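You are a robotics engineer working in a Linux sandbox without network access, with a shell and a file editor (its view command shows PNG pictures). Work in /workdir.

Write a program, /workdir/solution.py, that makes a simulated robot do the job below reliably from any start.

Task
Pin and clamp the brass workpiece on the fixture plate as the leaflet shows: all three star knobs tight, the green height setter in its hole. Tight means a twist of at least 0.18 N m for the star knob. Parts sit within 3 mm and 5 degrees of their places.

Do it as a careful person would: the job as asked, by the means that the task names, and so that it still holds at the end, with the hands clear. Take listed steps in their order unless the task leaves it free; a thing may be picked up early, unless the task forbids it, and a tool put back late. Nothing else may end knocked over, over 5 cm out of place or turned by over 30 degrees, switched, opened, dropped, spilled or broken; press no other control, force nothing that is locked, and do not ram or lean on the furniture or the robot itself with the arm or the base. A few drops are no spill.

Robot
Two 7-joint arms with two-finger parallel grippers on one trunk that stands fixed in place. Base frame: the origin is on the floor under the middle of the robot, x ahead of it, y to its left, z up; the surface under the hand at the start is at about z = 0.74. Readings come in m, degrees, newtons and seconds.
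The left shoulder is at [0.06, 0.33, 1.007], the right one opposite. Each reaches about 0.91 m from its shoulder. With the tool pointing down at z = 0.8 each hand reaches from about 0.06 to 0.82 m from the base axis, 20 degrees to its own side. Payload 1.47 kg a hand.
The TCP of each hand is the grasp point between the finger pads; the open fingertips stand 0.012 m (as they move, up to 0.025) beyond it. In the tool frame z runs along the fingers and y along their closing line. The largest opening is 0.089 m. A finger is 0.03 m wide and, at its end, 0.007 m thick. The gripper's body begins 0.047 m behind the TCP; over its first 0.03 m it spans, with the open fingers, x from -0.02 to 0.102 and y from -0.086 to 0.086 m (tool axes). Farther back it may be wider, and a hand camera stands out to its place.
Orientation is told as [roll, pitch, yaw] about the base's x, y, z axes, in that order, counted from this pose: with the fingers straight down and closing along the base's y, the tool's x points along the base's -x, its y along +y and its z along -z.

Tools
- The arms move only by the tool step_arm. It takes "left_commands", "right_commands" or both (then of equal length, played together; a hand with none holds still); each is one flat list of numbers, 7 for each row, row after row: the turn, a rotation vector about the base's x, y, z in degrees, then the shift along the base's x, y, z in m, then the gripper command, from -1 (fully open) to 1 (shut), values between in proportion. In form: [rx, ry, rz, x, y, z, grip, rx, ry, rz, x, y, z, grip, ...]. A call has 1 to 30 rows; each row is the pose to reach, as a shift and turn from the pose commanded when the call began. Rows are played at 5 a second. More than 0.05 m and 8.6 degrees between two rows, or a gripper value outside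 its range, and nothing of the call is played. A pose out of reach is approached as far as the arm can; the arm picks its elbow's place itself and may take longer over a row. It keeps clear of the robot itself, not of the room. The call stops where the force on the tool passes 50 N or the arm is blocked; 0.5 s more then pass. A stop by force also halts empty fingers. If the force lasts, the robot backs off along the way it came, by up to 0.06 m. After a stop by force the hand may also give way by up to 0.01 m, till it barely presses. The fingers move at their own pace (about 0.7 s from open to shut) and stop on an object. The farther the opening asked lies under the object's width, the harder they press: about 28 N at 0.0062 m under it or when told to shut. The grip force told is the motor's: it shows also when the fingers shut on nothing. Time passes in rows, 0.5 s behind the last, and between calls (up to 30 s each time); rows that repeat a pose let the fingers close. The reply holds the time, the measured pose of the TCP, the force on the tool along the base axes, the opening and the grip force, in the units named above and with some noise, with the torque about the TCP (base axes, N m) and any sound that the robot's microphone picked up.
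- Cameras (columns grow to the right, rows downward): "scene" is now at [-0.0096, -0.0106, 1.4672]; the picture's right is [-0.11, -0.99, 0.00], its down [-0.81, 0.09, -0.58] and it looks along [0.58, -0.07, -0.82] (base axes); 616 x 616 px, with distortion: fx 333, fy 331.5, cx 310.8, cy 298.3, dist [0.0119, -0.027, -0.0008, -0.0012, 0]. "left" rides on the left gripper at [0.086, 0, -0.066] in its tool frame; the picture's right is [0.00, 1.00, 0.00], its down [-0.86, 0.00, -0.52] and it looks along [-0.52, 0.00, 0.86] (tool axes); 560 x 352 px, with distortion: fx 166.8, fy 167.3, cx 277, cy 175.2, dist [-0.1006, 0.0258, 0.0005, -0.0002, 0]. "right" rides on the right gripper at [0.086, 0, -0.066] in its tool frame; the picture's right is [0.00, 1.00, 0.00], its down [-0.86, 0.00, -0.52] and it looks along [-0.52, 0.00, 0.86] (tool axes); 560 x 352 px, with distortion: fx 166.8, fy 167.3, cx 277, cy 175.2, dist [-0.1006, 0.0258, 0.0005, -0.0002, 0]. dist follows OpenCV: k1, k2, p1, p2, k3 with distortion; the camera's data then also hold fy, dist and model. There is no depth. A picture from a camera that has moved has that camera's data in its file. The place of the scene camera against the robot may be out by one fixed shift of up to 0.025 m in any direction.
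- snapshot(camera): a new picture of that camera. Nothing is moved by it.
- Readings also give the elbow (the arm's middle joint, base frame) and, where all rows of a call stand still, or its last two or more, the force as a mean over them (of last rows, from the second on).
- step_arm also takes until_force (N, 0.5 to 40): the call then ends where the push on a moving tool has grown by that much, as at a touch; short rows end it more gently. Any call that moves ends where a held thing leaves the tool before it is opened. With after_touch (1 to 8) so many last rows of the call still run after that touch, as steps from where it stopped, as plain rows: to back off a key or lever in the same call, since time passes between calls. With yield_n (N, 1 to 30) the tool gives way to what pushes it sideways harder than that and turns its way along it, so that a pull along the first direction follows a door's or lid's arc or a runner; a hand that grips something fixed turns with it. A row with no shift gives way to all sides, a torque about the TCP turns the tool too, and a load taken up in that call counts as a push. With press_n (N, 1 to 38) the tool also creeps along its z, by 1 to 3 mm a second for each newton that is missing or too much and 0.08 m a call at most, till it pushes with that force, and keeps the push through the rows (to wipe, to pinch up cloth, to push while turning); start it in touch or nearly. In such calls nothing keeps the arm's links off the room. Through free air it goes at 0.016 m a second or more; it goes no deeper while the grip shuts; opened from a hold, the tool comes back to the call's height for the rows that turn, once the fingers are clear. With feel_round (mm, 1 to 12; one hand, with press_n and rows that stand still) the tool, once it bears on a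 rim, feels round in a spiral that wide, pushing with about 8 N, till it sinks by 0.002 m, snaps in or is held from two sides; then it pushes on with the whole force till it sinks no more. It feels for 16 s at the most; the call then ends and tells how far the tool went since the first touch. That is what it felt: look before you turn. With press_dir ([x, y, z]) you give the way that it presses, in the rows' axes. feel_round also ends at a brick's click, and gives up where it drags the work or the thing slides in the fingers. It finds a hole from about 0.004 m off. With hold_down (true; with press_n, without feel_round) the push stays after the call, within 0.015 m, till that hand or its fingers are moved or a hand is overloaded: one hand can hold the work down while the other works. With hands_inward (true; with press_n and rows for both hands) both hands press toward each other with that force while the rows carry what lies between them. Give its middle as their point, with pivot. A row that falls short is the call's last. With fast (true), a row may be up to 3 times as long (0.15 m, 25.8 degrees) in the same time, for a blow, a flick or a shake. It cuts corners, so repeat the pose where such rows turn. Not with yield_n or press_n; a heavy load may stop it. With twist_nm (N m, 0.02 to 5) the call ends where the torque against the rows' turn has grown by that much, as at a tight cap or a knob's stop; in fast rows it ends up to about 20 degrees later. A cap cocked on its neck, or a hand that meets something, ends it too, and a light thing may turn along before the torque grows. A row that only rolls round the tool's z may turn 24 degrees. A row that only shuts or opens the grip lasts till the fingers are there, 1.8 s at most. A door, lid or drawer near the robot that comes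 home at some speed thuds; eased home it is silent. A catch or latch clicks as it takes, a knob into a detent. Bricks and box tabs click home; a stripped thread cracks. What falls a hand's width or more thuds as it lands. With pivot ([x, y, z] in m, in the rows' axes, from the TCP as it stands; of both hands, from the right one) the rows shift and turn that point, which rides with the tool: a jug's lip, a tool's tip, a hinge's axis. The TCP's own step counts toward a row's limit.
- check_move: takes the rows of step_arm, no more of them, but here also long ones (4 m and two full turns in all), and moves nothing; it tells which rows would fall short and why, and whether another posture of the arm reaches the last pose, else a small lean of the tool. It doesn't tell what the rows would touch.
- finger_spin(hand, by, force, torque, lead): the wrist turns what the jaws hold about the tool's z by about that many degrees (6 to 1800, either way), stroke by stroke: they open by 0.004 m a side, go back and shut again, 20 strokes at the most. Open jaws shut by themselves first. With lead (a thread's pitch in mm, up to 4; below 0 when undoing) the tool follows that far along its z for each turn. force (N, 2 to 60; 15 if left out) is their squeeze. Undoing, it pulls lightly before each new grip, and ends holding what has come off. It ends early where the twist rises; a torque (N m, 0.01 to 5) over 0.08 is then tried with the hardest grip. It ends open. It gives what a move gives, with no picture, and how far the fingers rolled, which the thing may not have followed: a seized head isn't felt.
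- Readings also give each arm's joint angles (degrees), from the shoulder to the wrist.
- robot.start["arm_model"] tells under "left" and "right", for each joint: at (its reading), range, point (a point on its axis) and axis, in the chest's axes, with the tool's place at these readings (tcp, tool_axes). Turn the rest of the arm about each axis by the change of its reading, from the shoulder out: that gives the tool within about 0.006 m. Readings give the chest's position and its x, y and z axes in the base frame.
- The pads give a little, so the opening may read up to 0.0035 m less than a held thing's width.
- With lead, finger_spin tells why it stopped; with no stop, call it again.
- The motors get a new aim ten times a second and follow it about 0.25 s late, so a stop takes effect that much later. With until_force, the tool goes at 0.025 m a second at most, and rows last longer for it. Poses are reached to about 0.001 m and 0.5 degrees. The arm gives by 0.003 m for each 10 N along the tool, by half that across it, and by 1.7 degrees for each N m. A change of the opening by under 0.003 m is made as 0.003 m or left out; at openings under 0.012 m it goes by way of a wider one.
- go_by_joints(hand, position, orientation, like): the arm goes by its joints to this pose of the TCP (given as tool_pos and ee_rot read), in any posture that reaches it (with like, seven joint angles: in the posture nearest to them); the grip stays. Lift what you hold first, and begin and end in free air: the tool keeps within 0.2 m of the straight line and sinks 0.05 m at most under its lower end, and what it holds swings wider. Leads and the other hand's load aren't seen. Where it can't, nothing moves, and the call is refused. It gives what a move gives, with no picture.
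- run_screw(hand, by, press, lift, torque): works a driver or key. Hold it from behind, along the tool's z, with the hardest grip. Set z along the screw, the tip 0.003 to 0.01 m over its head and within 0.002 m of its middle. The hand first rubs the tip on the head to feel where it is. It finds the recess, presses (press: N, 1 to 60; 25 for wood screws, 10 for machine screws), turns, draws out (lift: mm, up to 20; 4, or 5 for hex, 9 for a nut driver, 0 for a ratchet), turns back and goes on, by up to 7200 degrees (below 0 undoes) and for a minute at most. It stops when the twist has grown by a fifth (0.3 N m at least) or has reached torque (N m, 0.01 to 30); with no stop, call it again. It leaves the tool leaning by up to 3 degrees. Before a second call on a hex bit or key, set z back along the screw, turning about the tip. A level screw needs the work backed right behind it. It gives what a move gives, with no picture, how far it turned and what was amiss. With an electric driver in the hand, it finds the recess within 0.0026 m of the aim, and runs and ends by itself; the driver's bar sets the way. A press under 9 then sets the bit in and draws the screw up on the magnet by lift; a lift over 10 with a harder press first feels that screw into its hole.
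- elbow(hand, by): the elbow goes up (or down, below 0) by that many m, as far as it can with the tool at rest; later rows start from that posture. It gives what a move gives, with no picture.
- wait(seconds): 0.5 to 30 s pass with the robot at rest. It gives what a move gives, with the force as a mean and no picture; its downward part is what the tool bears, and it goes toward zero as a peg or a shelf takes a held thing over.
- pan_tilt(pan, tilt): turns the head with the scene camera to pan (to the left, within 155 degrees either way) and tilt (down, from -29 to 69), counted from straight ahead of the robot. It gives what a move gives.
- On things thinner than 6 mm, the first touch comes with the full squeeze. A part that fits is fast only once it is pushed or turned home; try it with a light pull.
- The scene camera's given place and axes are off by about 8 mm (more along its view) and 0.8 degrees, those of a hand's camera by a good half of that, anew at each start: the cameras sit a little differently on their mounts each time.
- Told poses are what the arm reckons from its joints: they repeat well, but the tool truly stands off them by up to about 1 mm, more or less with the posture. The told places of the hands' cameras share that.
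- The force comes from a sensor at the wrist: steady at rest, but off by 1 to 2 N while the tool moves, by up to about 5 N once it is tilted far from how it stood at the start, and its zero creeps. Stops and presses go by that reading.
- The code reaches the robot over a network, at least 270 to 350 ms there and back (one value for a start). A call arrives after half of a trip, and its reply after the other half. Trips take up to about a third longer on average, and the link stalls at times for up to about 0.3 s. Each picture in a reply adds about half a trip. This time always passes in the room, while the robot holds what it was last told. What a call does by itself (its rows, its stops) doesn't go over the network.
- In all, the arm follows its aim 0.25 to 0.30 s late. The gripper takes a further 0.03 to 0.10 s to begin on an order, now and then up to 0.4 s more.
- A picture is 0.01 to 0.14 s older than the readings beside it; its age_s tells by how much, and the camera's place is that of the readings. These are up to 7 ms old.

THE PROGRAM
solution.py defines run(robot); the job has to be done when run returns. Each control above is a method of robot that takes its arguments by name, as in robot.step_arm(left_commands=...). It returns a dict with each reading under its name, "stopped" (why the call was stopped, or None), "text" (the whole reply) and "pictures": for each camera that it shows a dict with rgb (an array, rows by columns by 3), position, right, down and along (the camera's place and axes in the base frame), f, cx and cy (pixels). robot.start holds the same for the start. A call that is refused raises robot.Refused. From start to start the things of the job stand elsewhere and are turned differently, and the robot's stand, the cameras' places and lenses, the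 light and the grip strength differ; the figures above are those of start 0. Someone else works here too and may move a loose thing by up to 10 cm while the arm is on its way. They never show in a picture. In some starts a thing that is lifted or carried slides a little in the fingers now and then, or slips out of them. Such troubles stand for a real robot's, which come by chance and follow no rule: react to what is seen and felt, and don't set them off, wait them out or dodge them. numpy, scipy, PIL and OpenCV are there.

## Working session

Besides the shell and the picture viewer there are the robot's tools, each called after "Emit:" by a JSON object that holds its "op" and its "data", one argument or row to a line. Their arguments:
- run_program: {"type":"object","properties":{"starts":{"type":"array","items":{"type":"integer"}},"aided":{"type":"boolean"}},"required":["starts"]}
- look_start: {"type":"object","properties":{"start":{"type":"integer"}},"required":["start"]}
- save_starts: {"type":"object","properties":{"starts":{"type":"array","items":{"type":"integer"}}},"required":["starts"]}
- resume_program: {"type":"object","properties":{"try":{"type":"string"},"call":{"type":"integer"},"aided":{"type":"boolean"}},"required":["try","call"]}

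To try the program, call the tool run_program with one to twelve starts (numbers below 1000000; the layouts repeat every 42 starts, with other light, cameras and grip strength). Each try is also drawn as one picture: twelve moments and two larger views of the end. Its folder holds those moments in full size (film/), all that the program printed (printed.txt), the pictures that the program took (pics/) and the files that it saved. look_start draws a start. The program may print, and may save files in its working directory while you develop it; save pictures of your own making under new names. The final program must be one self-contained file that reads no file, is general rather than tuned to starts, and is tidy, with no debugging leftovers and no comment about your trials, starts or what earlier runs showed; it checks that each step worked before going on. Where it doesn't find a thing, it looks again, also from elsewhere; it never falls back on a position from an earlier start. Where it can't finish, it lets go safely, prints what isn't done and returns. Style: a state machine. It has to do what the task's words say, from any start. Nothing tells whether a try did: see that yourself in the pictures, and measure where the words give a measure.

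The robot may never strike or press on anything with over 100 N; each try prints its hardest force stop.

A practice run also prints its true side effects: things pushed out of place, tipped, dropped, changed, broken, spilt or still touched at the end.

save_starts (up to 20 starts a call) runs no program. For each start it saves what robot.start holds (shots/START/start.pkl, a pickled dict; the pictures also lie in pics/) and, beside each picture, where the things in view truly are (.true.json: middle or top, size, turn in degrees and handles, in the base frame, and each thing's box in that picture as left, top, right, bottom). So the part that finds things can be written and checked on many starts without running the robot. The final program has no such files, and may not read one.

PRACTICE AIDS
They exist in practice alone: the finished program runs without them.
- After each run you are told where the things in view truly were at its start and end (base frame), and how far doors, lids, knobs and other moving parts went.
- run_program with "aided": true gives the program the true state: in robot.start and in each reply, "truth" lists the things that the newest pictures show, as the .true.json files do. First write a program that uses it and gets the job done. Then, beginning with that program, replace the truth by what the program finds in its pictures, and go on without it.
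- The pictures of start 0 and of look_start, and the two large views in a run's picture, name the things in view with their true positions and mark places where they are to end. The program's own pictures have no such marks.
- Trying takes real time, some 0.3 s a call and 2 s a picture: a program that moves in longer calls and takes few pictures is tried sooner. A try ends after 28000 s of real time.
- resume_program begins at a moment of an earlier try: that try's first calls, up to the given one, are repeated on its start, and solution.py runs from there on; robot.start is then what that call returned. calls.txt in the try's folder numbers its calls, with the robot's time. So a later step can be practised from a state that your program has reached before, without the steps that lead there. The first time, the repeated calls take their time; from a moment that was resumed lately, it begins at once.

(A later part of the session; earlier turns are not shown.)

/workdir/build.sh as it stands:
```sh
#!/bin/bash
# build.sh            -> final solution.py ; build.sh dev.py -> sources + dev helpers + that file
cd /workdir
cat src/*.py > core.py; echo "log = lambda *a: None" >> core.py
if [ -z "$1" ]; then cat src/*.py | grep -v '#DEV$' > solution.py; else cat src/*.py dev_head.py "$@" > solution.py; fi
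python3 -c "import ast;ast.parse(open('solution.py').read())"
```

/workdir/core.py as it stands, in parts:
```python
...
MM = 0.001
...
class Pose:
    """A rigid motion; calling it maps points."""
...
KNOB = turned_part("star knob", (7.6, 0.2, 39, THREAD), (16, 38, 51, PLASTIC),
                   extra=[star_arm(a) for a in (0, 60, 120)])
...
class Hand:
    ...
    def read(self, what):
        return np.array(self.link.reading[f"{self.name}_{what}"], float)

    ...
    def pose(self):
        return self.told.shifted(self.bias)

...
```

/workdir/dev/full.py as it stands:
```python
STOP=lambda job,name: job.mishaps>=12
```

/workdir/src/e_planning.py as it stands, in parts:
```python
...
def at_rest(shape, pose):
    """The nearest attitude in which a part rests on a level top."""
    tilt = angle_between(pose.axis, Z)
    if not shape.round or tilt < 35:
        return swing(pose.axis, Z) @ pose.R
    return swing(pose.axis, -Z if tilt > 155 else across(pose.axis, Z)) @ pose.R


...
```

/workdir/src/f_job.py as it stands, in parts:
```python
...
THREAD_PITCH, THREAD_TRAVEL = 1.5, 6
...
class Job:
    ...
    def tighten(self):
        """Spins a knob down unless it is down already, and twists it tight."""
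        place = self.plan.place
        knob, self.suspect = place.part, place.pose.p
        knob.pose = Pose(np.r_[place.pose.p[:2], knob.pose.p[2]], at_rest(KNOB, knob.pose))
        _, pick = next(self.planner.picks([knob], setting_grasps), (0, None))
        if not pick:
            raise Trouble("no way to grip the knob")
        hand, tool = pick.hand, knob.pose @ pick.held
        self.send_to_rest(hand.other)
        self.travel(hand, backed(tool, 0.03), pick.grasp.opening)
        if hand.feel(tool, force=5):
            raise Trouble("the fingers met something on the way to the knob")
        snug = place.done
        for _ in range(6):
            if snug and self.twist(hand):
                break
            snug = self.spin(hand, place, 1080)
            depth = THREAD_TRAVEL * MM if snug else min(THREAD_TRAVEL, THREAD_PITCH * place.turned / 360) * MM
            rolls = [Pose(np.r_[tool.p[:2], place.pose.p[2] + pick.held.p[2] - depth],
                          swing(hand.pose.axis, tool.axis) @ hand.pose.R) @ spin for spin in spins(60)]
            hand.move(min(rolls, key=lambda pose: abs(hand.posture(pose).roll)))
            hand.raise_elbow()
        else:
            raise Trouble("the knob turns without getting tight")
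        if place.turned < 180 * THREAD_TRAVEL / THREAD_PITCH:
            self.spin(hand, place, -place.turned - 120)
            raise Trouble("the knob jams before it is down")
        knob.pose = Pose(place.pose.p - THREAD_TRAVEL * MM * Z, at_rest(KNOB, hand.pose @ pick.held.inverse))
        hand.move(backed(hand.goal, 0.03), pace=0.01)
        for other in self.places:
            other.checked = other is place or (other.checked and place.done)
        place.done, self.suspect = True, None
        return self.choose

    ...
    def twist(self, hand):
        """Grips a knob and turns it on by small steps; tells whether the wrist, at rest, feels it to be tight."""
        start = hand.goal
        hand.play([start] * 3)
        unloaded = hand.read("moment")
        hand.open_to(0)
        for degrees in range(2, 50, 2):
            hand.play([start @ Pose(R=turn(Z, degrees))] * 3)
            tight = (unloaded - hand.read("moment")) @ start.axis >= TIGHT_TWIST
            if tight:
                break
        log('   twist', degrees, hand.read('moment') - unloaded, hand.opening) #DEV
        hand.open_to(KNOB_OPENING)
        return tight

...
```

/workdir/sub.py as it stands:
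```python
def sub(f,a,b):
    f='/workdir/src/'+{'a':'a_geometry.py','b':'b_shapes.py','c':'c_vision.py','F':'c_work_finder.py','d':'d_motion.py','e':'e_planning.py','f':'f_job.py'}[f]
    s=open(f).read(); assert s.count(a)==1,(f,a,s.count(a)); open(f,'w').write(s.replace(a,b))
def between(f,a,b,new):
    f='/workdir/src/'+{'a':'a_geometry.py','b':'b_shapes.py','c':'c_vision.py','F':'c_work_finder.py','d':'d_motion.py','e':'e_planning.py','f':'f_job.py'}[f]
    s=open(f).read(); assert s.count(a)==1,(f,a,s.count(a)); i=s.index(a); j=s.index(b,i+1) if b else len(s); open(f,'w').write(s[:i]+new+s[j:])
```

```bash
cd /workdir; cat src/d_motion.py src/e_planning.py
```

```text
# ---------------------------------------------------------------- arms

DOWN = np.diag([-1.0, 1.0, -1.0])
UPPER_ARM, FOREARM, WRIST_OFFSET, TOOL_LENGTH = 0.2977, 0.3512, 0.076, 0.247
MAX_STRETCH, MAX_ROLL = 0.643, 168
Posture = collections.namedtuple("Posture", "stretch roll bend wrist elbow")


class Trouble(Exception):
    """A step did not go as planned."""


def tool_axes(direction, yaw):
    return swing(-Z, direction) @ turn(Z, yaw) @ DOWN


def yaw_of(axes):
    upright = swing(axes[:, 2], -Z) @ axes @ DOWN
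    return np.degrees(np.arctan2(upright[1, 0], upright[0, 0]))


def wrapped(degrees):
    return (degrees + 180) % 360 - 180


def across(v, axis):
    """The direction of the part of v that is square to the axis."""
    return unit(v - (v @ axis) * axis)


class Link:
    """The robot's controls, with the newest readings."""

    def __init__(self, robot):
        self.robot = robot
        self.reading = robot.start

    def call(self, control, **arguments):
        try:
            reply = getattr(self.robot, control)(**arguments)
        except self.robot.Refused as refusal:
            raise Trouble(f"{control} was refused: {refusal}") from None
        if "left_tool_pos" in reply:
            self.reading = reply
        return reply

    def picture(self, camera):
        return self.call("snapshot", camera=camera)["pictures"][camera]


class Hand:
    """One arm with its gripper and camera. Poses are in the frame in which the plate was measured."""

    def __init__(self, link, name):
        self.link, self.name = link, name
        self.side = 1 if name == "left" else -1
        self.shoulder = np.array(link.reading["chest position"]) + link.robot.start["arm_model"][name]["point"][0]
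        self.rest = Pose((0.44, 0.5 * self.side, 0.98), tool_axes(-Z, 90 * self.side))
        self.bias, self.mount = np.zeros(3), Pose()
        self.aim, self.grip = self.told, -1.0
        self.part, self.in_hand, self.as_gripped, self.width = None, None, None, 0
        self.other = None

    def read(self, what):
        return np.array(self.link.reading[f"{self.name}_{what}"], float)

    @property
    def told(self):
        return Pose(self.read("tool_pos"), Rotation.from_euler("xyz", self.read("ee_rot"), True).as_matrix() @ DOWN)

    @property
    def pose(self):
        return self.told.shifted(self.bias)

    @property
    def goal(self):
        return self.aim.shifted(self.bias)

    @property
    def opening(self):
        return float(self.read("width"))

    @property
    def holds(self):
        return self.part is not None and self.opening > 0.6 * self.width

    def misses(self, way, degrees):
        """Whether the tool stands farther than this from where it was sent."""
        return (np.linalg.norm(self.told.p - self.aim.p) > way
                or np.linalg.norm(turn_vector(self.told.R @ self.aim.R.T)) > degrees)

    def posture(self, pose):
        """The arm for a tool pose, with the elbow up. Bend is the sine of the wrist's bend below the forearm."""
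        behind = pose.p - TOOL_LENGTH * pose.axis
        elbow = self.shoulder + 0.2 * Z
        for _ in range(3):
            inward = across(elbow - behind, pose.axis)
            wrist = behind + WRIST_OFFSET * inward
            stretch, line = np.linalg.norm(wrist - self.shoulder), unit(wrist - self.shoulder)
            along = min(0.999 * UPPER_ARM, (stretch ** 2 + UPPER_ARM ** 2 - FOREARM ** 2) / (2 * stretch))
            elbow = self.shoulder + along * line + np.sqrt(abs(UPPER_ARM ** 2 - along ** 2)) * across(Z, line)
        x, y, _ = inward @ pose.R
        forearm = unit(wrist - elbow)
        bend = (0.975 * across(-line, forearm) - 0.22 * forearm) @ pose.axis
        return Posture(stretch, self.side * np.degrees(np.arctan2(-y, -x)), bend, wrist, elbow)

    def strain(self, pose):
        """What a pose costs the arm; infinite where it is out of reach."""
        stretch, roll, bend, _, _ = self.posture(pose)
        if not 0.28 < stretch < MAX_STRETCH or abs(roll) > MAX_ROLL or bend < 0.05:
            return np.inf
        return (stretch ** 2 + (max(0, stretch - 0.61) / 0.025) ** 2 + (max(0, 0.42 - stretch) / 0.07) ** 2
                + max(0, abs(roll) - 135) / 30 + max(0, 0.3 - bend) / 0.2)

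    def eased(self, pose, stretch=0.62):
        """The pose, drawn in towards the shoulder as far as the arm needs."""
        while self.posture(pose).stretch > stretch:
            pose = pose.shifted(0.003 * across(self.shoulder - pose.p, Z))
        return pose

    def cloud(self, pose, opening):
        """Points on the gripper and the forearm."""
        *_, wrist, elbow = self.posture(pose)
        spine = np.r_[np.linspace(pose.p - 0.3 * pose.axis, wrist, 4), np.linspace(wrist, elbow, 14)]
        return np.r_[pose(gripper_cloud(round(opening, 3))),
                     (spine[:, None] + 0.05 * np.r_[np.eye(3), -np.eye(3)]).reshape(-1, 3)]

    def unwound_yaw(self, pose, roll=None):
        roll = self.posture(pose).roll if roll is None else roll
        outward = pose.p - TOOL_LENGTH * pose.axis - self.shoulder
        near = np.degrees(np.arctan2(outward[1], outward[0])) + self.side * (roll + 180)
        return near + wrapped(yaw_of(pose.R) - near)

    def path(self, goals, pace=0.045, sweep=8.2):
        """Poses, one for each row, through the goals; the wrist turns the way that its last joint allows."""
        poses, start = [], self.goal
        yaw = self.unwound_yaw(start, self.read("joint angles")[6])
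        for goal in goals:
            slight = np.linalg.norm(turn_vector(goal.R @ start.R.T)) < 8 and np.linalg.norm(goal.p - start.p) < 0.08
            end = yaw + wrapped(yaw_of(goal.R) - yaw) if slight else self.unwound_yaw(goal)
            tip = turn_vector(swing(start.axis, goal.axis))
            count = max(1, int(np.ceil(np.linalg.norm(goal.p - start.p) / pace)),
                        int(np.ceil(np.hypot(np.linalg.norm(tip), end - yaw) / sweep)))
            while True:
                leg = [Pose(start.p + s * (goal.p - start.p), tool_axes(turn(tip, s) @ start.axis, yaw + s * (end - yaw)))
                       for s in np.arange(count + 1) / count]
                if max(np.linalg.norm(turn_vector(b.R @ a.R.T)) for a, b in zip(leg, leg[1:])) <= sweep + 0.1:
                    break
                count += 1
            poses += leg[1:] + [goal]
            start, yaw = goal, end
        return poses

    def play(self, poses, **options):
        """Plays poses as rows; tells why the robot stopped, if it did."""
        poses = [p.shifted(-self.bias) for p in poses]
        while poses:
            rows = []
            for pose in poses[:30]:
                spin = turn_vector(pose.R @ self.aim.R.T)
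                if np.linalg.norm(spin) > 170:
                    break
                rows.append([*spin, *(pose.p - self.aim.p), self.grip])
            reply = self.link.call("step_arm", **{f"{self.name}_commands": np.ravel(rows).tolist()}, **options)
            self.aim, poses = poses[len(rows) - 1], poses[len(rows):]
            log('      miss', self.name, (self.told.p - self.aim.p) / MM, turn_vector(self.told.R @ self.aim.R.T).round(2), 'F', self.read('force'), 'w', self.opening, 'q', self.read('joint angles'), 'n', self.link.robot.n) #DEV
            if reply["stopped"] or ("out of reach" in reply["text"] and self.misses(2 * MM, 1.5)):
                self.aim = self.told
                return reply["stopped"] or "out of reach"
        return None

        self.grip = float(np.clip(1 - 2 * opening / FULL_OPENING, -1, 1))

    def move(self, *goals, pace=0.045):
        """Goes through free air to the goals, and once more to the last if it has ended beside it."""
        stop = self.play(self.path(goals, pace))
        if not stop and self.misses(0.9 * MM, 0.8):
            stop = self.play([self.goal])
        if not stop and self.misses(0.9 * MM, 0.8):
            self.aim = self.told
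            stop = self.play(self.path(goals[-1:], 0.005))
        if stop:
            raise Trouble(f"the {self.name} hand stopped: {stop}")

    def feel(self, *goals, force, pace=0.005):
        """Goes through the goals till the push grows by that force; tells whether it did."""
        stop = self.play(self.path(goals, pace), until_force=force)
        if stop and "as much as was asked" not in stop:
            raise Trouble(f"the {self.name} hand stopped: {stop}")
        return bool(stop)

    def open_to(self, opening):
        self.set_grip(opening)
        self.play([self.goal])

    def go_by_joints(self, pose):
        """Takes up a pose with the elbow up and the upper arm unrolled."""
        _, roll, _, wrist, elbow = self.posture(pose)
        outward = wrist - self.shoulder
        like = [-self.side * np.degrees(np.arctan2(outward[1], outward[0])), angle_between(elbow - self.shoulder, Z) - 10,
                0, 110, 0, 75, roll]
        self.aim = pose.shifted(-self.bias)
        try:
            self.link.call("go_by_joints", hand=self.name, position=self.aim.p.tolist(), like=like,
                           orientation=Rotation.from_matrix(pose.R @ DOWN).as_euler("xyz", True).tolist())
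        finally:
            if self.misses(2 * MM, 2):
                self.aim = self.told

    def raise_elbow(self):
        """Brings the elbow back up where it has drifted to the side."""
        _, lift, twist, *_ = self.read("joint angles")
        if abs(twist) > 25 and abs(lift) > 12:
            self.link.call("elbow", hand=self.name, by=0.2)

    def untangle(self):
        """Returns to the usual posture; the tool has to be well clear of everything."""
        self.raise_elbow()
        _, _, twist, _, forearm, wrist, _ = self.read("joint angles")
        if abs(twist) > 25 or abs(forearm) > 90 or wrist < 0:
            self.go_by_joints(self.goal)

    def view(self):
        """A picture from this hand's camera, in which both hands are accounted for."""
        view = View(self.link.picture(self.name), self.mount)
        view.camera = view.camera.shifted(self.bias)
        view.arms = [(gripper_shape(h.opening, h is not self), h.pose) for h in (self, self.other)]
        view.clear()
        return view


# ---------------------------------------------------------------- planning

# Round parts, in millimetres. From the top: the width gripped, and the heights down to which the fingers may reach.
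TOP_GRIPS = {PIN: (12, (16, 21)), POST: (18, (15, 23)), SETTER: (26, (14,)), KNOB: (28, (48.5,))}
# At the foot, to hand them over: the width gripped, and the heights between which the fingers touch.
FOOT_GRIPS = {PIN: (12, 0, 18.5), POST: (18, 11, 20.5), SETTER: (12, 0, 9.8), KNOB: (8, 0, 35)}
# Where they are widest: that width, and between which heights.
WIDEST = {PIN: (12, 0, 36), POST: (18, 11, 33), SETTER: (26, 11, 28), KNOB: (32.5, 50, 64)}
APPROACH = 45 * MM


@functools.cache
def spins(step):
    return [Pose(R=turn(Z, degrees)) for degrees in range(0, 360, step)]


def ranked(options, extra):
    """Yields (cost, item) pairs, cheapest first, once a further cost that is dear to work out has been added."""
    waiting = []
    for index, (cost, item) in enumerate(sorted(options, key=lambda option: option[0]) + [(np.inf, None)]):
        while waiting and waiting[0][0] <= cost:
            yield heapq.heappop(waiting)[::2]
        if cost == np.inf:
            return
        cost += extra(item)
        if cost < np.inf:
            heapq.heappush(waiting, (cost, index, item))


def cheapest(options, extra):
    return next(ranked(options, extra), (np.inf, None))


def clearance(points, tool, boxes):
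    """How near points come to boxes in the tool frame, up to 3 cm."""
    local = tool.inverse(points)
    local = local[((local > boxes.min((0, 1)) - 0.03) & (local < boxes.max((0, 1)) + 0.03)).all(1)]
    return min(np.maximum(low - local, local - high).max(1).min(initial=0.03) for low, high in boxes)


class Grasp:
    """A way to hold a part: the tool's pose in the part's frame, and the jaws' openings. Given in millimetres."""

    def __init__(self, fingertips, approach, closing, width, spare, cost):
        self.width, self.opening, self.cost = width * MM, (width + spare) * MM, cost + (spare < 10)
        self.tool = Pose(np.multiply(fingertips, MM) - fingertip(self.width) * approach,
                         np.c_[np.cross(closing, approach), closing, approach])
        self.boxes = np.r_[gripper_boxes(self.opening), gripper_boxes(self.width)[[0, 5]]]


def flat_grasps(middle, width, along, shifts):
    """Grasps of a flat part by two sides, at shifts from its middle."""
    grasps = []
    for lean, shift, spare, way in itertools.product((0, 10, -10, 20, -20, 30, -30), shifts, (12, 7), (1, -1)):
        sin, cos = np.sin(np.radians(lean)), np.cos(np.radians(lean))
        ahead = shift + np.sign(lean) * 15 * (abs(lean) / 37 - 1 + cos)
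        grasps.append(Grasp(middle * X + ahead * along + (1.8 + 15.5 * abs(sin)) * Z, sin * along - cos * Z,
                            way * np.cross(Z, along), width, spare, (lean / 12) ** 2 + abs(shift) / 4))
    return grasps


@functools.cache
def setting_grasps(shape):
    """Grasps from above, in which a part can be put in its place."""
    if not shape.round:
        return flat_grasps(25, 22, X, (0, -8, 8)) if shape is CLAMP else flat_grasps(0, 56, X, (0,))
    width, lows = TOP_GRIPS[shape]
    leans, spares = ((0, 3, -3, 6, -6, 9, -9), (15,)) if shape is KNOB else ((0, 10, -10, 20, -20, 30, -30), (12, 7))
    grasps = []
    for lean, low, spare in itertools.product(leans, lows, spares):
        approach = turn(Y, lean) @ -Z
        cost = (abs(lean) if shape is KNOB else (lean / 18) ** 2) + 0.5 * lows.index(low)
        grasps.append(Grasp((8 * approach[0], 0, low + 15.5 * abs(approach[0])), approach, Y, width, spare, cost))
    return grasps


def side_grasps(width, low, high, edges):
    """Grasps of a round part between two heights, with the fingers' upper edge at one of several."""
    grasps = []
    for (slant, past), edge in itertools.product([*itertools.product((0, 15, -15, 30, -30), (2.6, 4.3, 7, 11)),
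                                                  (60, 16), (75, 16), (90, 15.5)], edges):
        approach = turn(Y, -slant) @ X
        cos, _, sin = approach
        fingertips = np.array([past - 15.5 * abs(sin), 0, edge - 15.5 * cos + 15 * min(sin, 0)])
        on_axis = np.arange(low + 0.5, high)[:, None] * Z - fingertips
        touch = ((on_axis @ approach < -0.5) & (np.abs(on_axis @ np.cross(Y, approach)) < 15)).sum()
        if touch >= 7:
            grasps += [Grasp(fingertips, approach, closing, width, spare, 12 / touch + 14 / past ** 2)
                       for closing in (Y, -Y) for spare in (14, 7)]
    return grasps


@functools.cache
def foot_grasps(shape):
    """Grasps of a round part that leave its top free for the other hand."""
    width, low, high = FOOT_GRIPS[shape]
< truncated lines 331-357 >
        return swing(pose.axis, Z) @ pose.R
    return swing(pose.axis, -Z if tilt > 155 else across(pose.axis, Z)) @ pose.R


class Place:
    """Where a part is to go; lead is the last stretch, on which it is guided by a hole or a pin."""

    def __init__(self, shape, pose, lead, turns, label=None):
        self.shape, self.pose, self.lead, self.turns, self.label = shape, pose, lead * MM, turns, label
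        self.part, self.done, self.checked, self.turned = None, False, False, 0


def leaflet_places(plate):
    """The places of all parts, in the order of the leaflet."""
    steps = [(PIN, (1, 3), -12, 12, 0, "left pin"), (PIN, (1, 5), -12, 12, 0, "right pin"),
             (BOARD, (1, 4), 0, 24, 90, "spoil board"), (WORKPIECE, (1, 4), 12, 12, 90, "workpiece"),
             (POST, (4, 4), -11, 11, 0, "far post"), (POST, (1, 0), -11, 11, 0, "left post"),
             (POST, (1, 8), -11, 11, 0, "right post"),
             (CLAMP, (4, 4), 22, 9, 180, "far clamp"), (CLAMP, (1, 0), 22, 9, -90, "left clamp"),
             (CLAMP, (1, 8), 22, 9, 90, "right clamp"),
             (KNOB, (3, 4), 0, 32, 0, "far knob"), (KNOB, (1, 1), 0, 32, 0, "left knob"),
             (KNOB, (1, 7), 0, 32, 0, "right knob"),
             (SETTER, (4, 7), -11, 11, 0, "height setter")]
    return [Place(shape, plate @ Pose(np.r_[hole(*cell), level] * MM + PLATE_HEIGHT * Z, turn(Z, yaw)), lead,
                  spins(15 if shape.round else 360 if shape is CLAMP else 180), label)
            for shape, cell, level, lead, yaw, label in steps]


class Planner:
    """Knows what stands on the bench, and finds grasps, ways and viewpoints that keep clear of it."""

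    def __init__(self, hands, plate):
        self.hands, self.plate = hands, plate
        self.things, self.clutter, self.ground = [], np.zeros((0, 3)), None
        self.doubt, self.chance = 0, np.random.default_rng(0)

    def obstacles(self, but=(), near=None):
        points = np.concatenate([self.clutter] + [t.cloud for t in self.things if t not in but])
        points = points[points[:, 2] > self.plate.p[2] + MM]
        return points if near is None else points[np.linalg.norm(points - near, axis=1) < 0.25]

    def room(self, points, tool, boxes):
        corners = np.stack([boxes[:, list(k), range(3)] for k in itertools.product((0, 1), repeat=3)])
        return min(clearance(points, tool, boxes), (corners @ tool.R[2]).min() + tool.p[2] - self.plate.p[2])

    def holding_cost(self, hand, tool, grasp, points, rise):
        """What it costs to come down from a height to a pose, and to work the jaws there among these points."""
        strain = hand.strain(tool.shifted(rise * Z))
        if strain == np.inf or self.room(points, tool, grasp.boxes) < 0:
            return np.inf
        tight = max(0, 5 * MM - self.room(points, tool.shifted(4 * MM * Z), grasp.boxes)) / (2 * MM)
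        return strain + hand.strain(tool) / 4 + tight ** 2

    def attitude_cost(self, axes):
        """What a leaning tool costs. After mishaps, chance has a say, so that other ways get tried."""
        if axes[2, 2] > -0.64 or abs(axes[2, 1]) > 0.68:
            return np.inf
        return 7 * (1 + axes[2, 2]) + (axes[2, 1] / 0.3) ** 2 + self.doubt * self.chance.random()

    def picks(self, parts, family, but=()):
        """Yields the ways in which either hand can pick up one of the parts, cheapest first."""
        options, points = [], {part: self.obstacles((part, *but), part.centre) for part in parts}
        for part in parts:
            poses = [part.pose] + [part.pose @ Pose(PIN.height * Z, turn(X, 180))] * (part.shape is PIN)
            for pose, grasp in itertools.product(poses, family(part.shape)):
                for spin in grips_round(part.shape, grasp):
                    cost = grasp.cost + self.attitude_cost(pose.R @ spin.R @ grasp.tool.R)
                    options += [(cost, SimpleNamespace(hand=hand, part=part, pose=pose, grasp=grasp, held=spin @ grasp.tool))
                                for hand in self.hands if cost < np.inf]
        return ranked(options, lambda p: self.holding_cost(p.hand, p.pose @ p.held, p.grasp, points[p.part], 0.03))

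    def setting(self, hand, grasp, held, place, but):
        """The cost, and the best pose for the part, when it is put in a place with this grasp."""
        points, poses = self.obstacles(but, place.pose.p), [place.pose @ spin for spin in place.turns]
        return cheapest([(self.attitude_cost(pose.R @ held.R), pose) for pose in poses],
                        lambda pose: self.holding_cost(hand, pose @ held, grasp, points, place.lead + 0.012))

    def in_the_way(self, place, loose):
        """The loose parts that lie where a part has to pass on its way into a place."""
        def blocks(part):
            local = place.pose.inverse(part.cloud)
            local[:, 2] = np.where(local[:, 2] > 0, place.shape.height * 0.8, local[:, 2])
            return place.shape.gap(local).min() < 3 * MM
        return [part for part in loose if blocks(part)]

    def plan(self, parts, place, but=()):
        """The cheapest way to bring one of the parts into a place: directly, or else by a handover."""
        setting = functools.cache(lambda hand, grasp, part: self.setting(hand, grasp, grasp.tool, place, (part, *but))[0])
        best = SimpleNamespace(cost=np.inf, pick=None, handover=None, place=place)
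        for cost, pick in self.picks(parts, setting_grasps, but):
            if cost >= best.cost:
                break
            if cost + setting(pick.hand, pick.grasp, pick.part) < best.cost:
                best.cost, best.pick = cost + setting(pick.hand, pick.grasp, pick.part), pick
        if best.pick or not place.shape.round:
            return best
        for cost, pick in itertools.islice(self.picks(parts, foot_grasps, but), 120):
            if cost >= best.cost - 0.5:
                break
            takes = ranked([(cost + grasp.cost, grasp) for grasp in setting_grasps(place.shape)],
                           lambda grasp: setting(pick.hand.other, grasp, pick.part))
            for total, grasp in itertools.islice(takes, 5):
                handover = total < best.cost - 0.5 and self.handover(pick, grasp)
                if handover:
                    best.cost, best.pick, best.handover = total, pick, handover
        return best

    def handover(self, pick, grasp):
        """Where and how the hands can meet so that the other one takes the part over by its top."""
        giver, taker, shape = pick.hand, pick.hand.other, pick.part.shape
        givers_boxes, takers_boxes = gripper_boxes(pick.grasp.opening), gripper_boxes(grasp.opening)
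        options = []
        for held in (spin @ grasp.tool for spin in spins(60 if shape is KNOB else 30)):
            gap = min(clearance(held(gripper_cloud(grasp.opening)), pick.held, givers_boxes),
                      clearance(pick.held(gripper_cloud(pick.grasp.opening)), held, takers_boxes))
            bodies = clearance(held(gripper_cloud(grasp.opening)), pick.held, givers_boxes[-4:])
            if gap < 1.5 * MM or bodies < 15 * MM:
                continue
            apart = unit(pick.held.axis - held.axis)
            down = across(pick.held.axis + held.axis + 1e-3 * pick.held.R[:, 0], apart)
            upright = np.c_[-Z, -giver.side * Y, np.cross(Z, giver.side * Y)] @ np.array([down, apart, np.cross(down, apart)])
            for yaw, pitch, ahead in itertools.product((0, 25, -25), (0, 25, -25, 90, -90, 180), (-0.125, -0.085)):
                axes = turn(Z, yaw) @ turn(Y, pitch) @ upright
                leans = [angle_between(axes @ h.axis, -Z) for h in (pick.held, held)]
                if max(leans) < 100:
                    pose = Pose(np.r_[self.plate.p[0] + ahead, 0, self.plate.p[2]] - axes @ shape.centre, axes)
                    cost = sum(leans) / 30 + abs(yaw) / 40 + 10 * ahead - 30 * bodies
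                    options.append((cost, SimpleNamespace(pose=pose, held=held, grasp=grasp)))
        points = self.obstacles((pick.part,))

        def height_cost(meeting):
            for height in (0.08, 0.1, 0.125, 0.15, 0.18):
                pose = meeting.pose.shifted(height * Z)
                strain = giver.strain(pose @ pick.held) + taker.strain(pose @ meeting.held)
                if strain == np.inf:
                    break
                if min(self.room(points, pose @ pick.held, givers_boxes),
                       self.room(points, pose @ meeting.held, takers_boxes)) > 0.022:
                    meeting.pose = pose
                    return strain + 8 * (height - 0.08)
            return np.inf

        return cheapest(options, height_cost)[1]

    def spare_places(self, part):
        """Free spots on the mat where a part can be put down, or for an upright knob, free holes."""
        attitude = at_rest(part.shape, part.pose)
        if part.shape is KNOB and attitude[2, 2] > 0.5:
            holes = [Place(KNOB, self.plate.shifted(np.r_[hole(*cell), 4] * MM), 12, spins(15))
                     for cell in ((4, 1), (4, 0), (3, 0), (4, 8), (3, 8))]
            return [p for p in holes if not self.in_the_way(p, [t for t in self.things if t.shape in SIGNS and t is not part])]
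        ground = self.ground
        free = cv2.distanceTransform((ground.map == MAT).astype(np.uint8), cv2.DIST_L2, 5).ravel() * ground.CELL
        spots = ground.points[free > part.shape.radius + 0.035]
        spots = spots[cKDTree(self.obstacles((part,))[:, :2]).query(spots[:, :2])[0] > part.shape.radius + 0.014]
        places = []
        while len(spots) and len(places) < 10:
            spot = spots[np.argmin(sum(np.linalg.norm(spots - hand.shoulder, axis=1) ** 4 for hand in self.hands))]
            spots = spots[np.linalg.norm(spots - spot, axis=1) > 0.035]
            places.append(spot)
        return [Place(part.shape, Pose(spot - (axes @ part.shape.centre) * (1, 1, 0)
                                       - (part.shape.rims[:, :3] @ axes[2]).min() * Z, axes), 0, spins(360))
                for spot in places for axes in (turn(Z, yaw) @ attitude for yaw in range(0, 360, 45))]

    def plan_aside(self, part, then=None):
        """A way to put a part down on a free spot; if then is given, so that it can go on from there to that place."""
        checks = 0
        for cost, pick in itertools.islice(self.picks([part], any_grasps), 8):
            for place in self.spare_places(Thing(part.shape, pick.pose)):
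                if self.setting(pick.hand, pick.grasp, pick.held, place, (part,))[0] > 4 + cost:
                    continue
                if not then or self.plan([Thing(part.shape, place.pose)], then, (part,)).cost < 6 + checks:
                    return SimpleNamespace(cost=cost, pick=pick, handover=None, place=place)
                checks += 1
                if checks % 12 == 0:
                    break
        return None

    def route(self, hand, goal, opening):
        """Goals that take a hand, with what it holds, clear of everything to a pose."""
        start, boxes = hand.goal, gripper_boxes(opening)
        if hand.part:
            cloud = hand.in_hand(hand.part.shape.cloud)
            boxes = np.r_[boxes, [[cloud.min(0), cloud.max(0)]]]
        points = np.r_[self.obstacles((hand.part,)), hand.other.cloud(hand.other.pose, hand.other.opening)]
        needs = [self.room(points, pose, boxes) - MM for pose in (start, goal)]
        ways = [[goal]]
        for draw, rise in itertools.product((0, 0.07, 0.15), (0, 0.03, 0.07, 0.12, 0.18)):
            level = max(start.p[2], goal.p[2]) + rise
            ways.append([hand.eased(Pose(np.r_[p.p[:2], level] + draw * across(hand.shoulder - p.p, Z), p.R))
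                         for p in (start, goal)] + [goal])
        best = (-np.inf, None)
        for way in ways:
            shortfall = 0
            for pose in hand.path(way, 0.02):
                need = min(0.022, *(n + 0.4 * np.linalg.norm(pose.p - end.p) for n, end in zip(needs, (start, goal))))
                shortfall = min(shortfall, self.room(points, pose, boxes) - need, MAX_STRETCH + 2 * MM - hand.posture(pose).stretch)
                if shortfall < best[0]:
                    break
            if shortfall >= 0:
                return way
            best = max(best, (shortfall, way), key=lambda option: option[0])
        if best[0] < -0.012:
            raise Trouble(f"no clear way for the {hand.name} hand")
        return best[1]

    def viewpoint(self, hand, point, offset, direction, yaw):
        """A clear tool pose that has the point at an offset; it leans, turns and rises as far as it must."""
        axis = np.cross(across(point - hand.shoulder, Z), Z)
        options = []
        for lean, more, rise in itertools.product(range(-10, 61, 5), (0, 15, -15, 30, -30), (0, 0.03, 0.07)):
            axes = tool_axes(turn(axis, lean) @ direction, yaw + more)
            options.append((abs(lean) / 15 + abs(more) / 30 + 30 * rise, Pose(point + rise * Z - axes @ offset, axes)))
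        points, boxes = self.obstacles(), gripper_boxes(FULL_OPENING)
        return cheapest(options, lambda pose: hand.strain(pose) + (0 if self.room(points, pose, boxes) > 0.025 else np.inf))[1]

    def watch_pose(self, worker, tools, point):
        """A pose from which the other hand sees a point from the side, while the worker goes through these poses."""
        hand = worker.other
        homeward = across(hand.shoulder - point, Z)
        options = []
        for swivel, elevation, distance, roll in itertools.product(range(-30, 91, 15), (35, 45, 55), (0.08, 0.11, 0.15, 0.2),
                                                                   (0, 45, -45, 90, -90)):
            outward = turn(Z, -hand.side * swivel) @ homeward
            direction = -(np.cos(np.radians(elevation)) * outward + np.sin(np.radians(elevation)) * Z)
            below = across(-Z, direction)
            axes = turn(direction, roll) @ np.c_[below, np.cross(direction, below), direction]
            pose = Pose(point - distance * direction, axes)
            square = abs(unit(pose(CAMERA_IN_TOOL) - point) @ tools[0].R[:, 1])
            options.append((20 * distance - 4 * square + abs(swivel) / 90, pose))
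        points, boxes = self.obstacles((worker.part,), point), gripper_boxes(FULL_OPENING)
        arm = np.concatenate([worker.cloud(tool, worker.opening + 0.012) for tool in tools])
        screens = [(gripper_shape(worker.opening), tools[0])] + [(t.shape, t.pose) for t in self.things if t is not worker.part]

        def trouble(pose):
            strain, eye = hand.strain(pose), pose(CAMERA_IN_TOOL)
            if strain == np.inf or self.room(points, pose, boxes) < 0.015 or clearance(arm, pose, boxes) < 0.025:
                return np.inf
            return strain + 3 * any(solid.entry(at.inverse(eye), (point - eye) @ at.R) < 1
                                    for shape, at in screens for solid in shape.solids)

        return cheapest(options, trouble)[1]
```

```bash
cd /workdir; cat src/b_shapes.py; cat dev_head.py; cat lg.sh; ls runs | tail -30
```

```text
# ---------------------------------------------------------------- the kit and the gripper

MAT, BEIGE, BLACK, PLASTIC, STEEL, THREAD, RED, BRASS, BROWN, WOOD, GREEN, WHITE, PAPER, ANY = range(14)
PITCH = 25
INSERTS = [(1, 1), (1, 7), (3, 4)]
PLATE_HEIGHT = 16 * MM


def hole(row, column):
    """A hole's place on the plate in millimetres: rows from the robot, columns from the left."""
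    return (row - 2) * PITCH, (4 - column) * PITCH


def turned_part(name, *sections, extra=()):
    solids = [Solid(circle(d / 2), low, high, colour) for d, low, high, colour in sections]
    return Shape(name, solids + list(extra), round_=True)


def star_arm(degrees):
    outline = np.array([[16.2, -1.5], [16.2, 1.5], [12, 4.2], [-12, 4.2], [-16.2, 1.5], [-16.2, -1.5],
                        [-12, -4.2], [12, -4.2]])
    return Solid(outline @ turn(Z, degrees)[:2, :2].T, 50, 64, PLASTIC)


PIN = turned_part("dowel pin", (12, 2, 34, STEEL), (9.6, 0, 36, STEEL))
POST = turned_part("heel post", (9.5, 0, 2, BLACK), (11.7, 1.5, 12, BLACK), (18, 11, 33, BLACK),
                   (7, 32, 40, BLACK), (4.5, 39, 42, BLACK))
SETTER = turned_part("height setter", (11.7, 0.5, 12, STEEL), (26, 11, 28, GREEN), (20, 27, 31, BRASS))
KNOB = turned_part("star knob", (7.6, 0.2, 39, THREAD), (16, 38, 51, PLASTIC),
                   extra=[star_arm(a) for a in (0, 60, 120)])
BOARD = Shape("spoil board", [Solid(rectangle(100, 56), 0, 12, BROWN)], [(25, 0, 6.3), (-25, 0, 6.3)], 3)
WORKPIECE = Shape("workpiece", [Solid(rectangle(100, 56), 0, 10, BRASS)], [(25, 0, 6.3), (-25, 0, 6.3)], 3)
CLAMP = Shape("strap clamp", [Solid([[-9.5, -11], [47, -11], [61.5, -6], [61.5, 6], [47, 11], [-9.5, 11]],
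                                    0, 10, RED)], [(0, 0, 3.9), (25, 0, 4.5)], 2.5)
PLATE = Shape("fixture plate", [Solid(rectangle(136, 237), 0, 16, WHITE)],
              [(*hole(*h), 4 if h in INSERTS else 6.1) for h in itertools.product(range(5), range(9))], 3)
LUG = Shape("plate lug", [Solid(rectangle(22, 22), 0, 5, ANY), Solid(circle(5, 8), 4, 9, ANY)], step=3)
PIN_HOLDER = Shape("pin holder", [Solid(rectangle(150, 96), 0, 16, WOOD)],
                   [(x, y, 6.4) for x in (-50, 0, 50) for y in (-24, 24)], 3)
KNOB_HOLDER = Shape("knob holder", [Solid(rectangle(156, 46), 0, 38, WOOD)],
                    [(x, 0, 4.5) for x in (-58, 0, 58)], 3)
LEAFLET = Shape("leaflet", [Solid([[0, 0], [193, 0], [153, 265]], 0, 420, PAPER)], step=6)

FULL_OPENING = 0.0889
CAMERA_IN_TOOL = np.array([0.086, 0, -0.066])


def fingertip(opening):
    """How far the fingertips stand beyond the TCP; the linkage swings them out as it shuts."""
    return np.sqrt(0.055 ** 2 - (opening / 2 - 0.009) ** 2) - 0.0299


def gripper_boxes(opening):
    """Boxes round fingers, linkage, body, camera and wrist: low and high corners in the tool frame."""
    h, t = opening / 2 / MM, fingertip(opening) / MM
    finger = [((-15.5, h, t - 18), (15.5, h + 7.5, t)),
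              ((-16, h, t - 42), (16, h + 13, t - 18)),
              ((-18, h, t - 52), (18, h + 24, t - 42)),
              ((-18, h, t - 72), (18, h + 36, t - 52)),
              ((-19, 0, -105), (19, h + 43, t - 68))]
    mirrored = [((a[0], -b[1], a[2]), (b[0], -a[1], b[2])) for a, b in finger]
    body = [((-22, -52, -75), (22, 52, -47)),
            ((-39, -52, -150), (39, 52, -70)),
            ((-48, -48, -300), (48, 48, -150)),
            ((20, -22, -110), (104, 22, -48))]
    return np.array(finger + mirrored + body) * MM


def gripper_shape(opening, with_camera=True):
    boxes = gripper_boxes(opening)[:None if with_camera else -1] / MM
    solids = [Solid(rectangle(*(b - a)[:2] + 1) + (a + b)[:2] / 2, a[2], b[2] + 1, ANY) for a, b in boxes]
    return SimpleNamespace(solids=solids, holes=())


@functools.cache
def gripper_cloud(opening):
    """Points along the edges of the gripper's boxes."""
    lines = []
    for box, axis in itertools.product(gripper_boxes(opening), range(3)):
        ticks = [np.linspace(*box[:, k], 2 + (k == axis) * int(np.ptp(box[:, k]) / 0.008)) for k in range(3)]
        lines.append(lattice(*ticks))
    return np.concatenate(lines)


# ---------------------------------------------------------------- DEV
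import pickle, time, traceback, io
def log(*a):
    with open('log.txt','a') as f: f.write(' '.join(str(v) for v in a)+'\n')
np.set_printoptions(suppress=True, precision=4, linewidth=200)
class Recorder:
    def __init__(s, robot):
        s._r=robot; s.Refused=robot.Refused; s.start=robot.start; s.n=0; s.clock=0
        s.f=open('calls.pkl','wb'); pickle.dump(('start',{},robot.start),s.f)
    def __getattr__(s,name):
        def call(**kw):
            try: rep=getattr(s._r,name)(**kw)
            except s.Refused as e:
                pickle.dump((name,kw,('refused',str(e))),s.f); log('REFUSED',name,e); raise
            s.n+=1; s.clock=rep.get('clock',s.clock)
            pickle.dump((name,kw,rep),s.f); s.f.flush()
            extra=[l for l in rep['text'].split('\n') if not l.startswith(('clock','left_','right_','chest','head','taken','left joints','right joints'))]
            if extra and name!='check_move': log(f'   [{s.n} t={s.clock}]',name,{k:v for k,v in kw.items() if 'commands' not in k},extra)
            return rep
        return call

import os
TRUTH={}
NAMES={'dowel pin':PIN,'black heel post':POST,'green height setter':SETTER,'star knob':KNOB,'brown spoil board':BOARD,'brass workpiece':WORKPIECE,'red strap clamp':CLAMP,'pin holder':PIN_HOLDER,'knob holder':KNOB_HOLDER}
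def log_things(job):
    for t in job.planner.things:
        if t.shape in SIGNS or t.shape is LEAFLET: log('   thing',t.shape.name,t.centre.round(3),int(angle_between(t.pose.axis,Z)))
FITS=[0]
def log_fit(tag,finder,shape,before,pose,tool=None):
    B=np.eye(3) if tool is None else tool.R
    FITS[0]+=1
    log('   fit',FITS[0],tag,shape.name,((pose(shape.centre)-before(shape.centre))@B/MM).round(2),(turn_vector(pose.R@before.R.T)@B).round(2),'merit',np.round(finder.merit(shape,pose),2),[round(edge_support(shape,pose,v)[1],2) for v in finder.views])
    ims=[]
    for v in finder.views:
        pts,px,_=v.outline(shape,pose); ok=v.shows(pts,px); c=v.project(pose(shape.centre))
        r=max(30,np.abs(px-c).max()*1.25); k=150/r
        im=cv2.warpAffine(v.rgb,np.array([[k,0,150-k*c[0]],[0,k,150-k*c[1]]]),(300,300),flags=cv2.INTER_CUBIC)
        im=(255*(im/255.)**0.7).astype(np.uint8)
        for p,o in zip(px,ok):
            if o: cv2.circle(im,tuple(np.round((p-c)*k+150).astype(int).tolist()),1,(255,0,255),-1)
        cv2.putText(im,f'{FITS[0]} {tag}',(3,14),0,.5,(255,255,0)); ims.append(im)
    cv2.imwrite(f'fit_{FITS[0]:03d}.png',np.hstack(ims)[...,::-1])
SHAPES={k:v for k,v in list(globals().items()) if isinstance(v,Shape)}
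class Pk(pickle.Pickler):
    def persistent_id(s,o):
        if isinstance(o,Shape): return next(k for k,v in SHAPES.items() if v is o)
        if isinstance(o,Recorder): return 'robot'
        if isinstance(o,type) and o.__name__ in ('Pose','Thing','Ground','Planner','Place','Grasp','Hand','Link','Job','View','Solid','Finder') and o is globals()[o.__name__]: return 'class:'+o.__name__
class Un(pickle.Unpickler):
    def persistent_load(s,k): return s.robot if k=='robot' else globals()[k[6:]] if k.startswith('class:') else SHAPES[k]
def checkpoint(job,state):
    if job.places:
        r=job.link.reading; job.link.reading={k:v for k,v in r.items() if k!='pictures'}
        os.makedirs('ck',exist_ok=True)
        with open(f'ck/{job.link.robot.n:04d}.pkl','wb') as f: Pk(f).dump((job,state.__name__))
    if STOP(job,state.__name__): raise SystemError('stop')
STOP=lambda job,name: False
RESUME=None; FIRST=['stand_back']; PATCH=lambda job: None
def run(robot):
    robot=Recorder(robot)
    try:
        if RESUME:
            u=Un(open(f'/workdir/runs/{RESUME[0]}/ck/{RESUME[1]:04d}.pkl','rb')); u.robot=robot; job,name=u.load(); robot.n=RESUME[1]
            FIRST[0]=RESUME[2] if len(RESUME)>2 else name; job.link.reading=robot.start if 'left_tool_pos' in robot.start else job.link.reading; PATCH(job)
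        else: job=Job(robot)
        job.run()
    except Exception as e:
        log(traceback.format_exc()); print('ERR',repr(e)[:200])
    print('t',robot.clock,'cpu',round(time.process_time()))
#!/bin/bash
# lg.sh RUN [pattern]
grep -v -e ' miss' -e '^offer' -e '   thing' -e '\] elbow' runs/$1/log.txt | sed -e "s/stopped in row.*row's line, as far along as the tool got/TOUCH/" -e 's/  */ /g' | cut -c1-260 | grep -E "${2:-.}"
011_start1
011_start24
012_start24
013_start24
014_start1
015_start100
015_start103
015_start104
015_start108
015_start86
015_start87
015_start88
015_start90
015_start91
015_start93
015_start97
015_start99
016_start100
016_start103
016_start104
016_start108
016_start12
016_start14
016_start8
016_start87
016_start88
016_start90
016_start91
016_start97
tmp
```

```bash
cd /workdir; ls runs/016_start8 | grep -v fit_ | head -30; ./lg.sh 016_start8 'STATE tighten|spin|twist' | cut -c1-220 | head -40
```

```text
calls.pkl
calls.txt
ck
film
film.png
log.txt
pics
printed.txt
solution.py
STATE tighten 776.7 385 106
 [388 t=843.7] finger_spin {'hand': 'left', 'by': 1080, 'force': 15, 'lead': np.float64(1.5), 'torque': 0.25} ['fingers rolled: 950.0', 'strokes: 6']
 spin [ 0.0017 -0.7951 -1.5775] [-0.07 0.13 0. ] 0.042 [ 3.4 48.5 33.9 77.2 -27.9 61.5 -159.6]
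 [392 t=889.0] finger_spin {'hand': 'left', 'by': 1080, 'force': 15, 'lead': np.float64(1.5), 'torque': 0.25} ['fingers rolled: 489.0', 'strokes: 5', 'stopped: the twist at the wrist rose to the torque asked for']
 spin [-0.5983 -1.0951 -1.4666] [-0.06 0.08 0. ] 0.042 [ 11.5 46.5 21.7 76.1 -17. 60.8 -85.4]
 twist 8 [0.06 0.02 0.36] 0.028
STATE tighten 1000.3 449 111
 [454 t=1070.0] finger_spin {'hand': 'left', 'by': 1080, 'force': 15, 'lead': np.float64(1.5), 'torque': 0.25} ['fingers rolled: 1000.0', 'strokes: 7']
 spin [-0.3193 -1.209 -1.858 ] [-0.05 0.03 0.01] 0.0432 [ -10.1 35.4 38. 100.6 -26.6 53.2 -168.9]
 [458 t=1115.0] finger_spin {'hand': 'left', 'by': 1080, 'force': 15, 'lead': np.float64(1.5), 'torque': 0.25} ['fingers rolled: 464.0', 'strokes: 5', 'stopped: the twist at the wrist rose to the torque asked for']
 spin [-0.4193 -0.809 -1.4583] [-0.07 0.05 -0.02] 0.042 [ 6.5 30.3 17.7 102.3 -11.5 48.6 -56. ]
 twist 6 [ 0. -0.05 0.38] 0.028
STATE tighten 1253.8 531 120
 [535 t=1329.3] finger_spin {'hand': 'right', 'by': 1080, 'force': 15, 'lead': np.float64(1.5), 'torque': 0.25} ['fingers rolled: 1050.0', 'strokes: 7']
 spin [-1.6258 -1.9791 -2.891 ] [-0.02 0.12 0.01] 0.042 [ 46.1 37.2 -21.5 91.3 16. 54.4 167.4]
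 [539 t=1373.6] finger_spin {'hand': 'right', 'by': 1080, 'force': 15, 'lead': np.float64(1.5), 'torque': 0.25} ['fingers rolled: 412.0', 'strokes: 5', 'stopped: the twist at the wrist rose to the torque asked for']
 spin [-0.9258 -1.7791 -0.803 ] [-0.06 0.11 0.01] 0.042 [20. 36. 11. 91.4 -7.7 53.3 3. ]
 twist 16 [-0.04 0.04 0.42] 0.0284
STATE tighten 1394.1 553 120
 twist 14 [-0.02 0.14 0.36] 0.0284
STATE tighten 1423.5 569 120
 twist 4 [ 0. -0.01 0.35] 0.0284
```

```bash
cd /workdir; cat runs/016_start8/printed.txt | head -30; tail -5 runs/016_start8/calls.txt | cut -c1-200; ls runs/016_start8/film; grep -n 'fit.*clamp' runs/016_start8/log.txt | cut -c1-200
```

```text
fetch: the star knob is not where it was
The set-up is complete.
t 1512.5 cpu 124
608 1498.2 s snapshot
609 1498.8 s snapshot
610 1504.4 s step_arm
611 1507.4 s step_arm
612 1512.5 s step_arm
00_0s.png
01_33s.png
02_66s.png
03_155s.png
04_226s.png
05_317s.png
06_453s.png
07_628s.png
08_889s.png
09_1128s.png
10_1329s.png
11_1513s.png
388:   fit 29 fetch strap clamp [-0.36 -0.35 -0.06] [ 0.5  -0.23 -0.11] merit [0.81 0.83] [0.84]
397:   fit 30 measure strap clamp [-1.08 -1.08 -0.18] [-0.06  0.05 -0.07] merit [0.26 0.63] [0.64, 0.76]
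400:   fit 31 measure strap clamp [-0.72 -0.95 -0.71] [-0.03  0.14 -0.08] merit [0.31 0.66] [0.7, 0.66, 0.63, 0.74]
416:   fit 32 seated strap clamp [-0.44 -0.25  0.23] [ 2.1  -0.42  0.22] merit [0.45 0.78] [0.75, 0.82]
423:   fit 33 fetch strap clamp [-0.34  0.45  0.08] [ 0.1  -0.05  0.15] merit [0.82 0.81] [0.82]
433:   fit 34 measure strap clamp [ 1.86  0.34 -0.06] [ 0.03  0.75 -0.22] merit [-0.11  0.64] [0.65, 0.86]
436:   fit 35 measure strap clamp [ 2.    0.42 -0.18] [ 0.06  0.89 -0.42] merit [-0.15  0.66] [0.69, 0.77, 0.65, 0.87]
452:   fit 36 seated strap clamp [ 0.13  0.1  -0.14] [0.9  0.11 0.25] merit [0.3  0.73] [0.72, 0.85]
462:   fit 37 fetch strap clamp [-0.5  -0.5   0.07] [ 0.01 -0.02 -0.47] merit [0.75 0.81] [0.82]
471:   fit 38 measure strap clamp [-0.22  0.32  0.18] [ 0.01  0.79 -0.02] merit [0.11 0.73] [0.74, 0.74]
474:   fit 39 measure strap clamp [-0.22  0.33  0.29] [ 0.03  0.82 -0.06] merit [0.11 0.73] [0.74, 0.82, 0.73, 0.74]
492:   fit 40 seated strap clamp [ 0.13 -0.37 -0.09] [-1.17 -0.85  0.56] merit [0.34 0.8 ] [0.78, 0.88]
```

```bash
cd /workdir; cat > /tmp/e.py <<'EOF'
from sub import *
sub('f', """        knob.pose = Pose(np.r_[place.pose.p[:2], knob.pose.p[2]], at_rest(KNOB, knob.pose))
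""", """        if not place.done:
            knob.pose = Pose(np.r_[place.pose.p[:2], knob.pose.p[2]], at_rest(KNOB, knob.pose))
""")
sub('f', """            rolls = [Pose(np.r_[tool.p[:2], place.pose.p[2]""", """            rolls = [Pose(np.r_[hand.pose.p[:2], place.pose.p[2]""")
sub('f', """        knob.pose = Pose(place.pose.p - THREAD_TRAVEL * MM * Z, at_rest(KNOB, hand.pose @ pick.held.inverse))
""", """        axes = at_rest(KNOB, hand.pose @ pick.held.inverse)
        knob.pose = Pose(np.r_[(hand.pose.p - axes @ pick.held.p)[:2], place.pose.p[2] - THREAD_TRAVEL * MM], axes)
""")
sub('f', """        unloaded = hand.read("moment")
""", """        unloaded = hand.read("moment")
        F0 = hand.read('force') #DEV
""")
sub('f', """hand.read('moment') - unloaded, hand.opening) #DEV""", """hand.read('moment') - unloaded, 'F', hand.read('force') - F0, hand.opening) #DEV""")
EOF
python3 /tmp/e.py; ./build.sh dev/full.py; sed -n '/def tighten/,/def spin/p' src/f_job.py; sed -n '/^def foot_grasps/,/^class Place/p' src/e_planning.py
```

```text
    def tighten(self):
        """Spins a knob down unless it is down already, and twists it tight."""
        place = self.plan.place
        knob, self.suspect = place.part, place.pose.p
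        if not place.done:
            knob.pose = Pose(np.r_[place.pose.p[:2], knob.pose.p[2]], at_rest(KNOB, knob.pose))
        _, pick = next(self.planner.picks([knob], setting_grasps), (0, None))
        if not pick:
            raise Trouble("no way to grip the knob")
        hand, tool = pick.hand, knob.pose @ pick.held
        self.send_to_rest(hand.other)
        self.travel(hand, backed(tool, 0.03), pick.grasp.opening)
        if hand.feel(tool, force=5):
            raise Trouble("the fingers met something on the way to the knob")
        snug = place.done
        for _ in range(6):
            if snug and self.twist(hand):
                break
            snug = self.spin(hand, place, 1080)
            depth = THREAD_TRAVEL * MM if snug else min(THREAD_TRAVEL, THREAD_PITCH * place.turned / 360) * MM
            rolls = [Pose(np.r_[hand.pose.p[:2], place.pose.p[2] + pick.held.p[2] - depth],
                          swing(hand.pose.axis, tool.axis) @ hand.pose.R) @ spin for spin in spins(60)]
            hand.move(min(rolls, key=lambda pose: abs(hand.posture(pose).roll)))
            hand.raise_elbow()
        else:
            raise Trouble("the knob turns without getting tight")
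        if place.turned < 180 * THREAD_TRAVEL / THREAD_PITCH:
            self.spin(hand, place, -place.turned - 120)
            raise Trouble("the knob jams before it is down")
        axes = at_rest(KNOB, hand.pose @ pick.held.inverse)
        knob.pose = Pose(np.r_[(hand.pose.p - axes @ pick.held.p)[:2], place.pose.p[2] - THREAD_TRAVEL * MM], axes)
        hand.move(backed(hand.goal, 0.03), pace=0.01)
        for other in self.places:
            other.checked = other is place or (other.checked and place.done)
        place.done, self.suspect = True, None
        return self.choose

    def spin(self, hand, place, degrees):
def foot_grasps(shape):
    """Grasps of a round part that leave its top free for the other hand."""
    width, low, high = FOOT_GRIPS[shape]
    return side_grasps(width, low, high, (high, high - 12))


@functools.cache
def any_grasps(shape):
    """All grasps that will do to shift a part to a free spot."""
    if shape is CLAMP:
        return flat_grasps(25, 22, X, (0, -12, 12, -24, 22, 29)) + flat_grasps(26, 71, Y, (0, -9, 9))
    if not shape.round:
        return flat_grasps(0, 56, X, (0, -12, 12))
    width, low, high = WIDEST[shape]
    length = shape.height / MM
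    endwise = [Grasp((past, shift, length / 2), X, way * Z, length, spare, 3 + abs(shift) / 5 + 14 / past ** 2)
               for past, shift, way, spare in itertools.product((2.6, 4.3), (0, 9, -9), (1, -1), (12, 6))]
    return (setting_grasps(shape) + foot_grasps(shape) + endwise
            + side_grasps(width, low, high, [(low + high) / 2 + 15 + shift for shift in (0, 10)]))


def grips_round(shape, grasp):
    """The turns about its own axis in which a part may be gripped."""
    return spins(360 if not shape.round else 60 if shape is KNOB and 0.02 < grasp.width < 0.04 else 10)


def at_rest(shape, pose):
    """The nearest attitude in which a part rests on a level top."""
    tilt = angle_between(pose.axis, Z)
    if not shape.round or tilt < 35:
        return swing(pose.axis, Z) @ pose.R
    return swing(pose.axis, -Z if tilt > 155 else across(pose.axis, Z)) @ pose.R


class Place:
```

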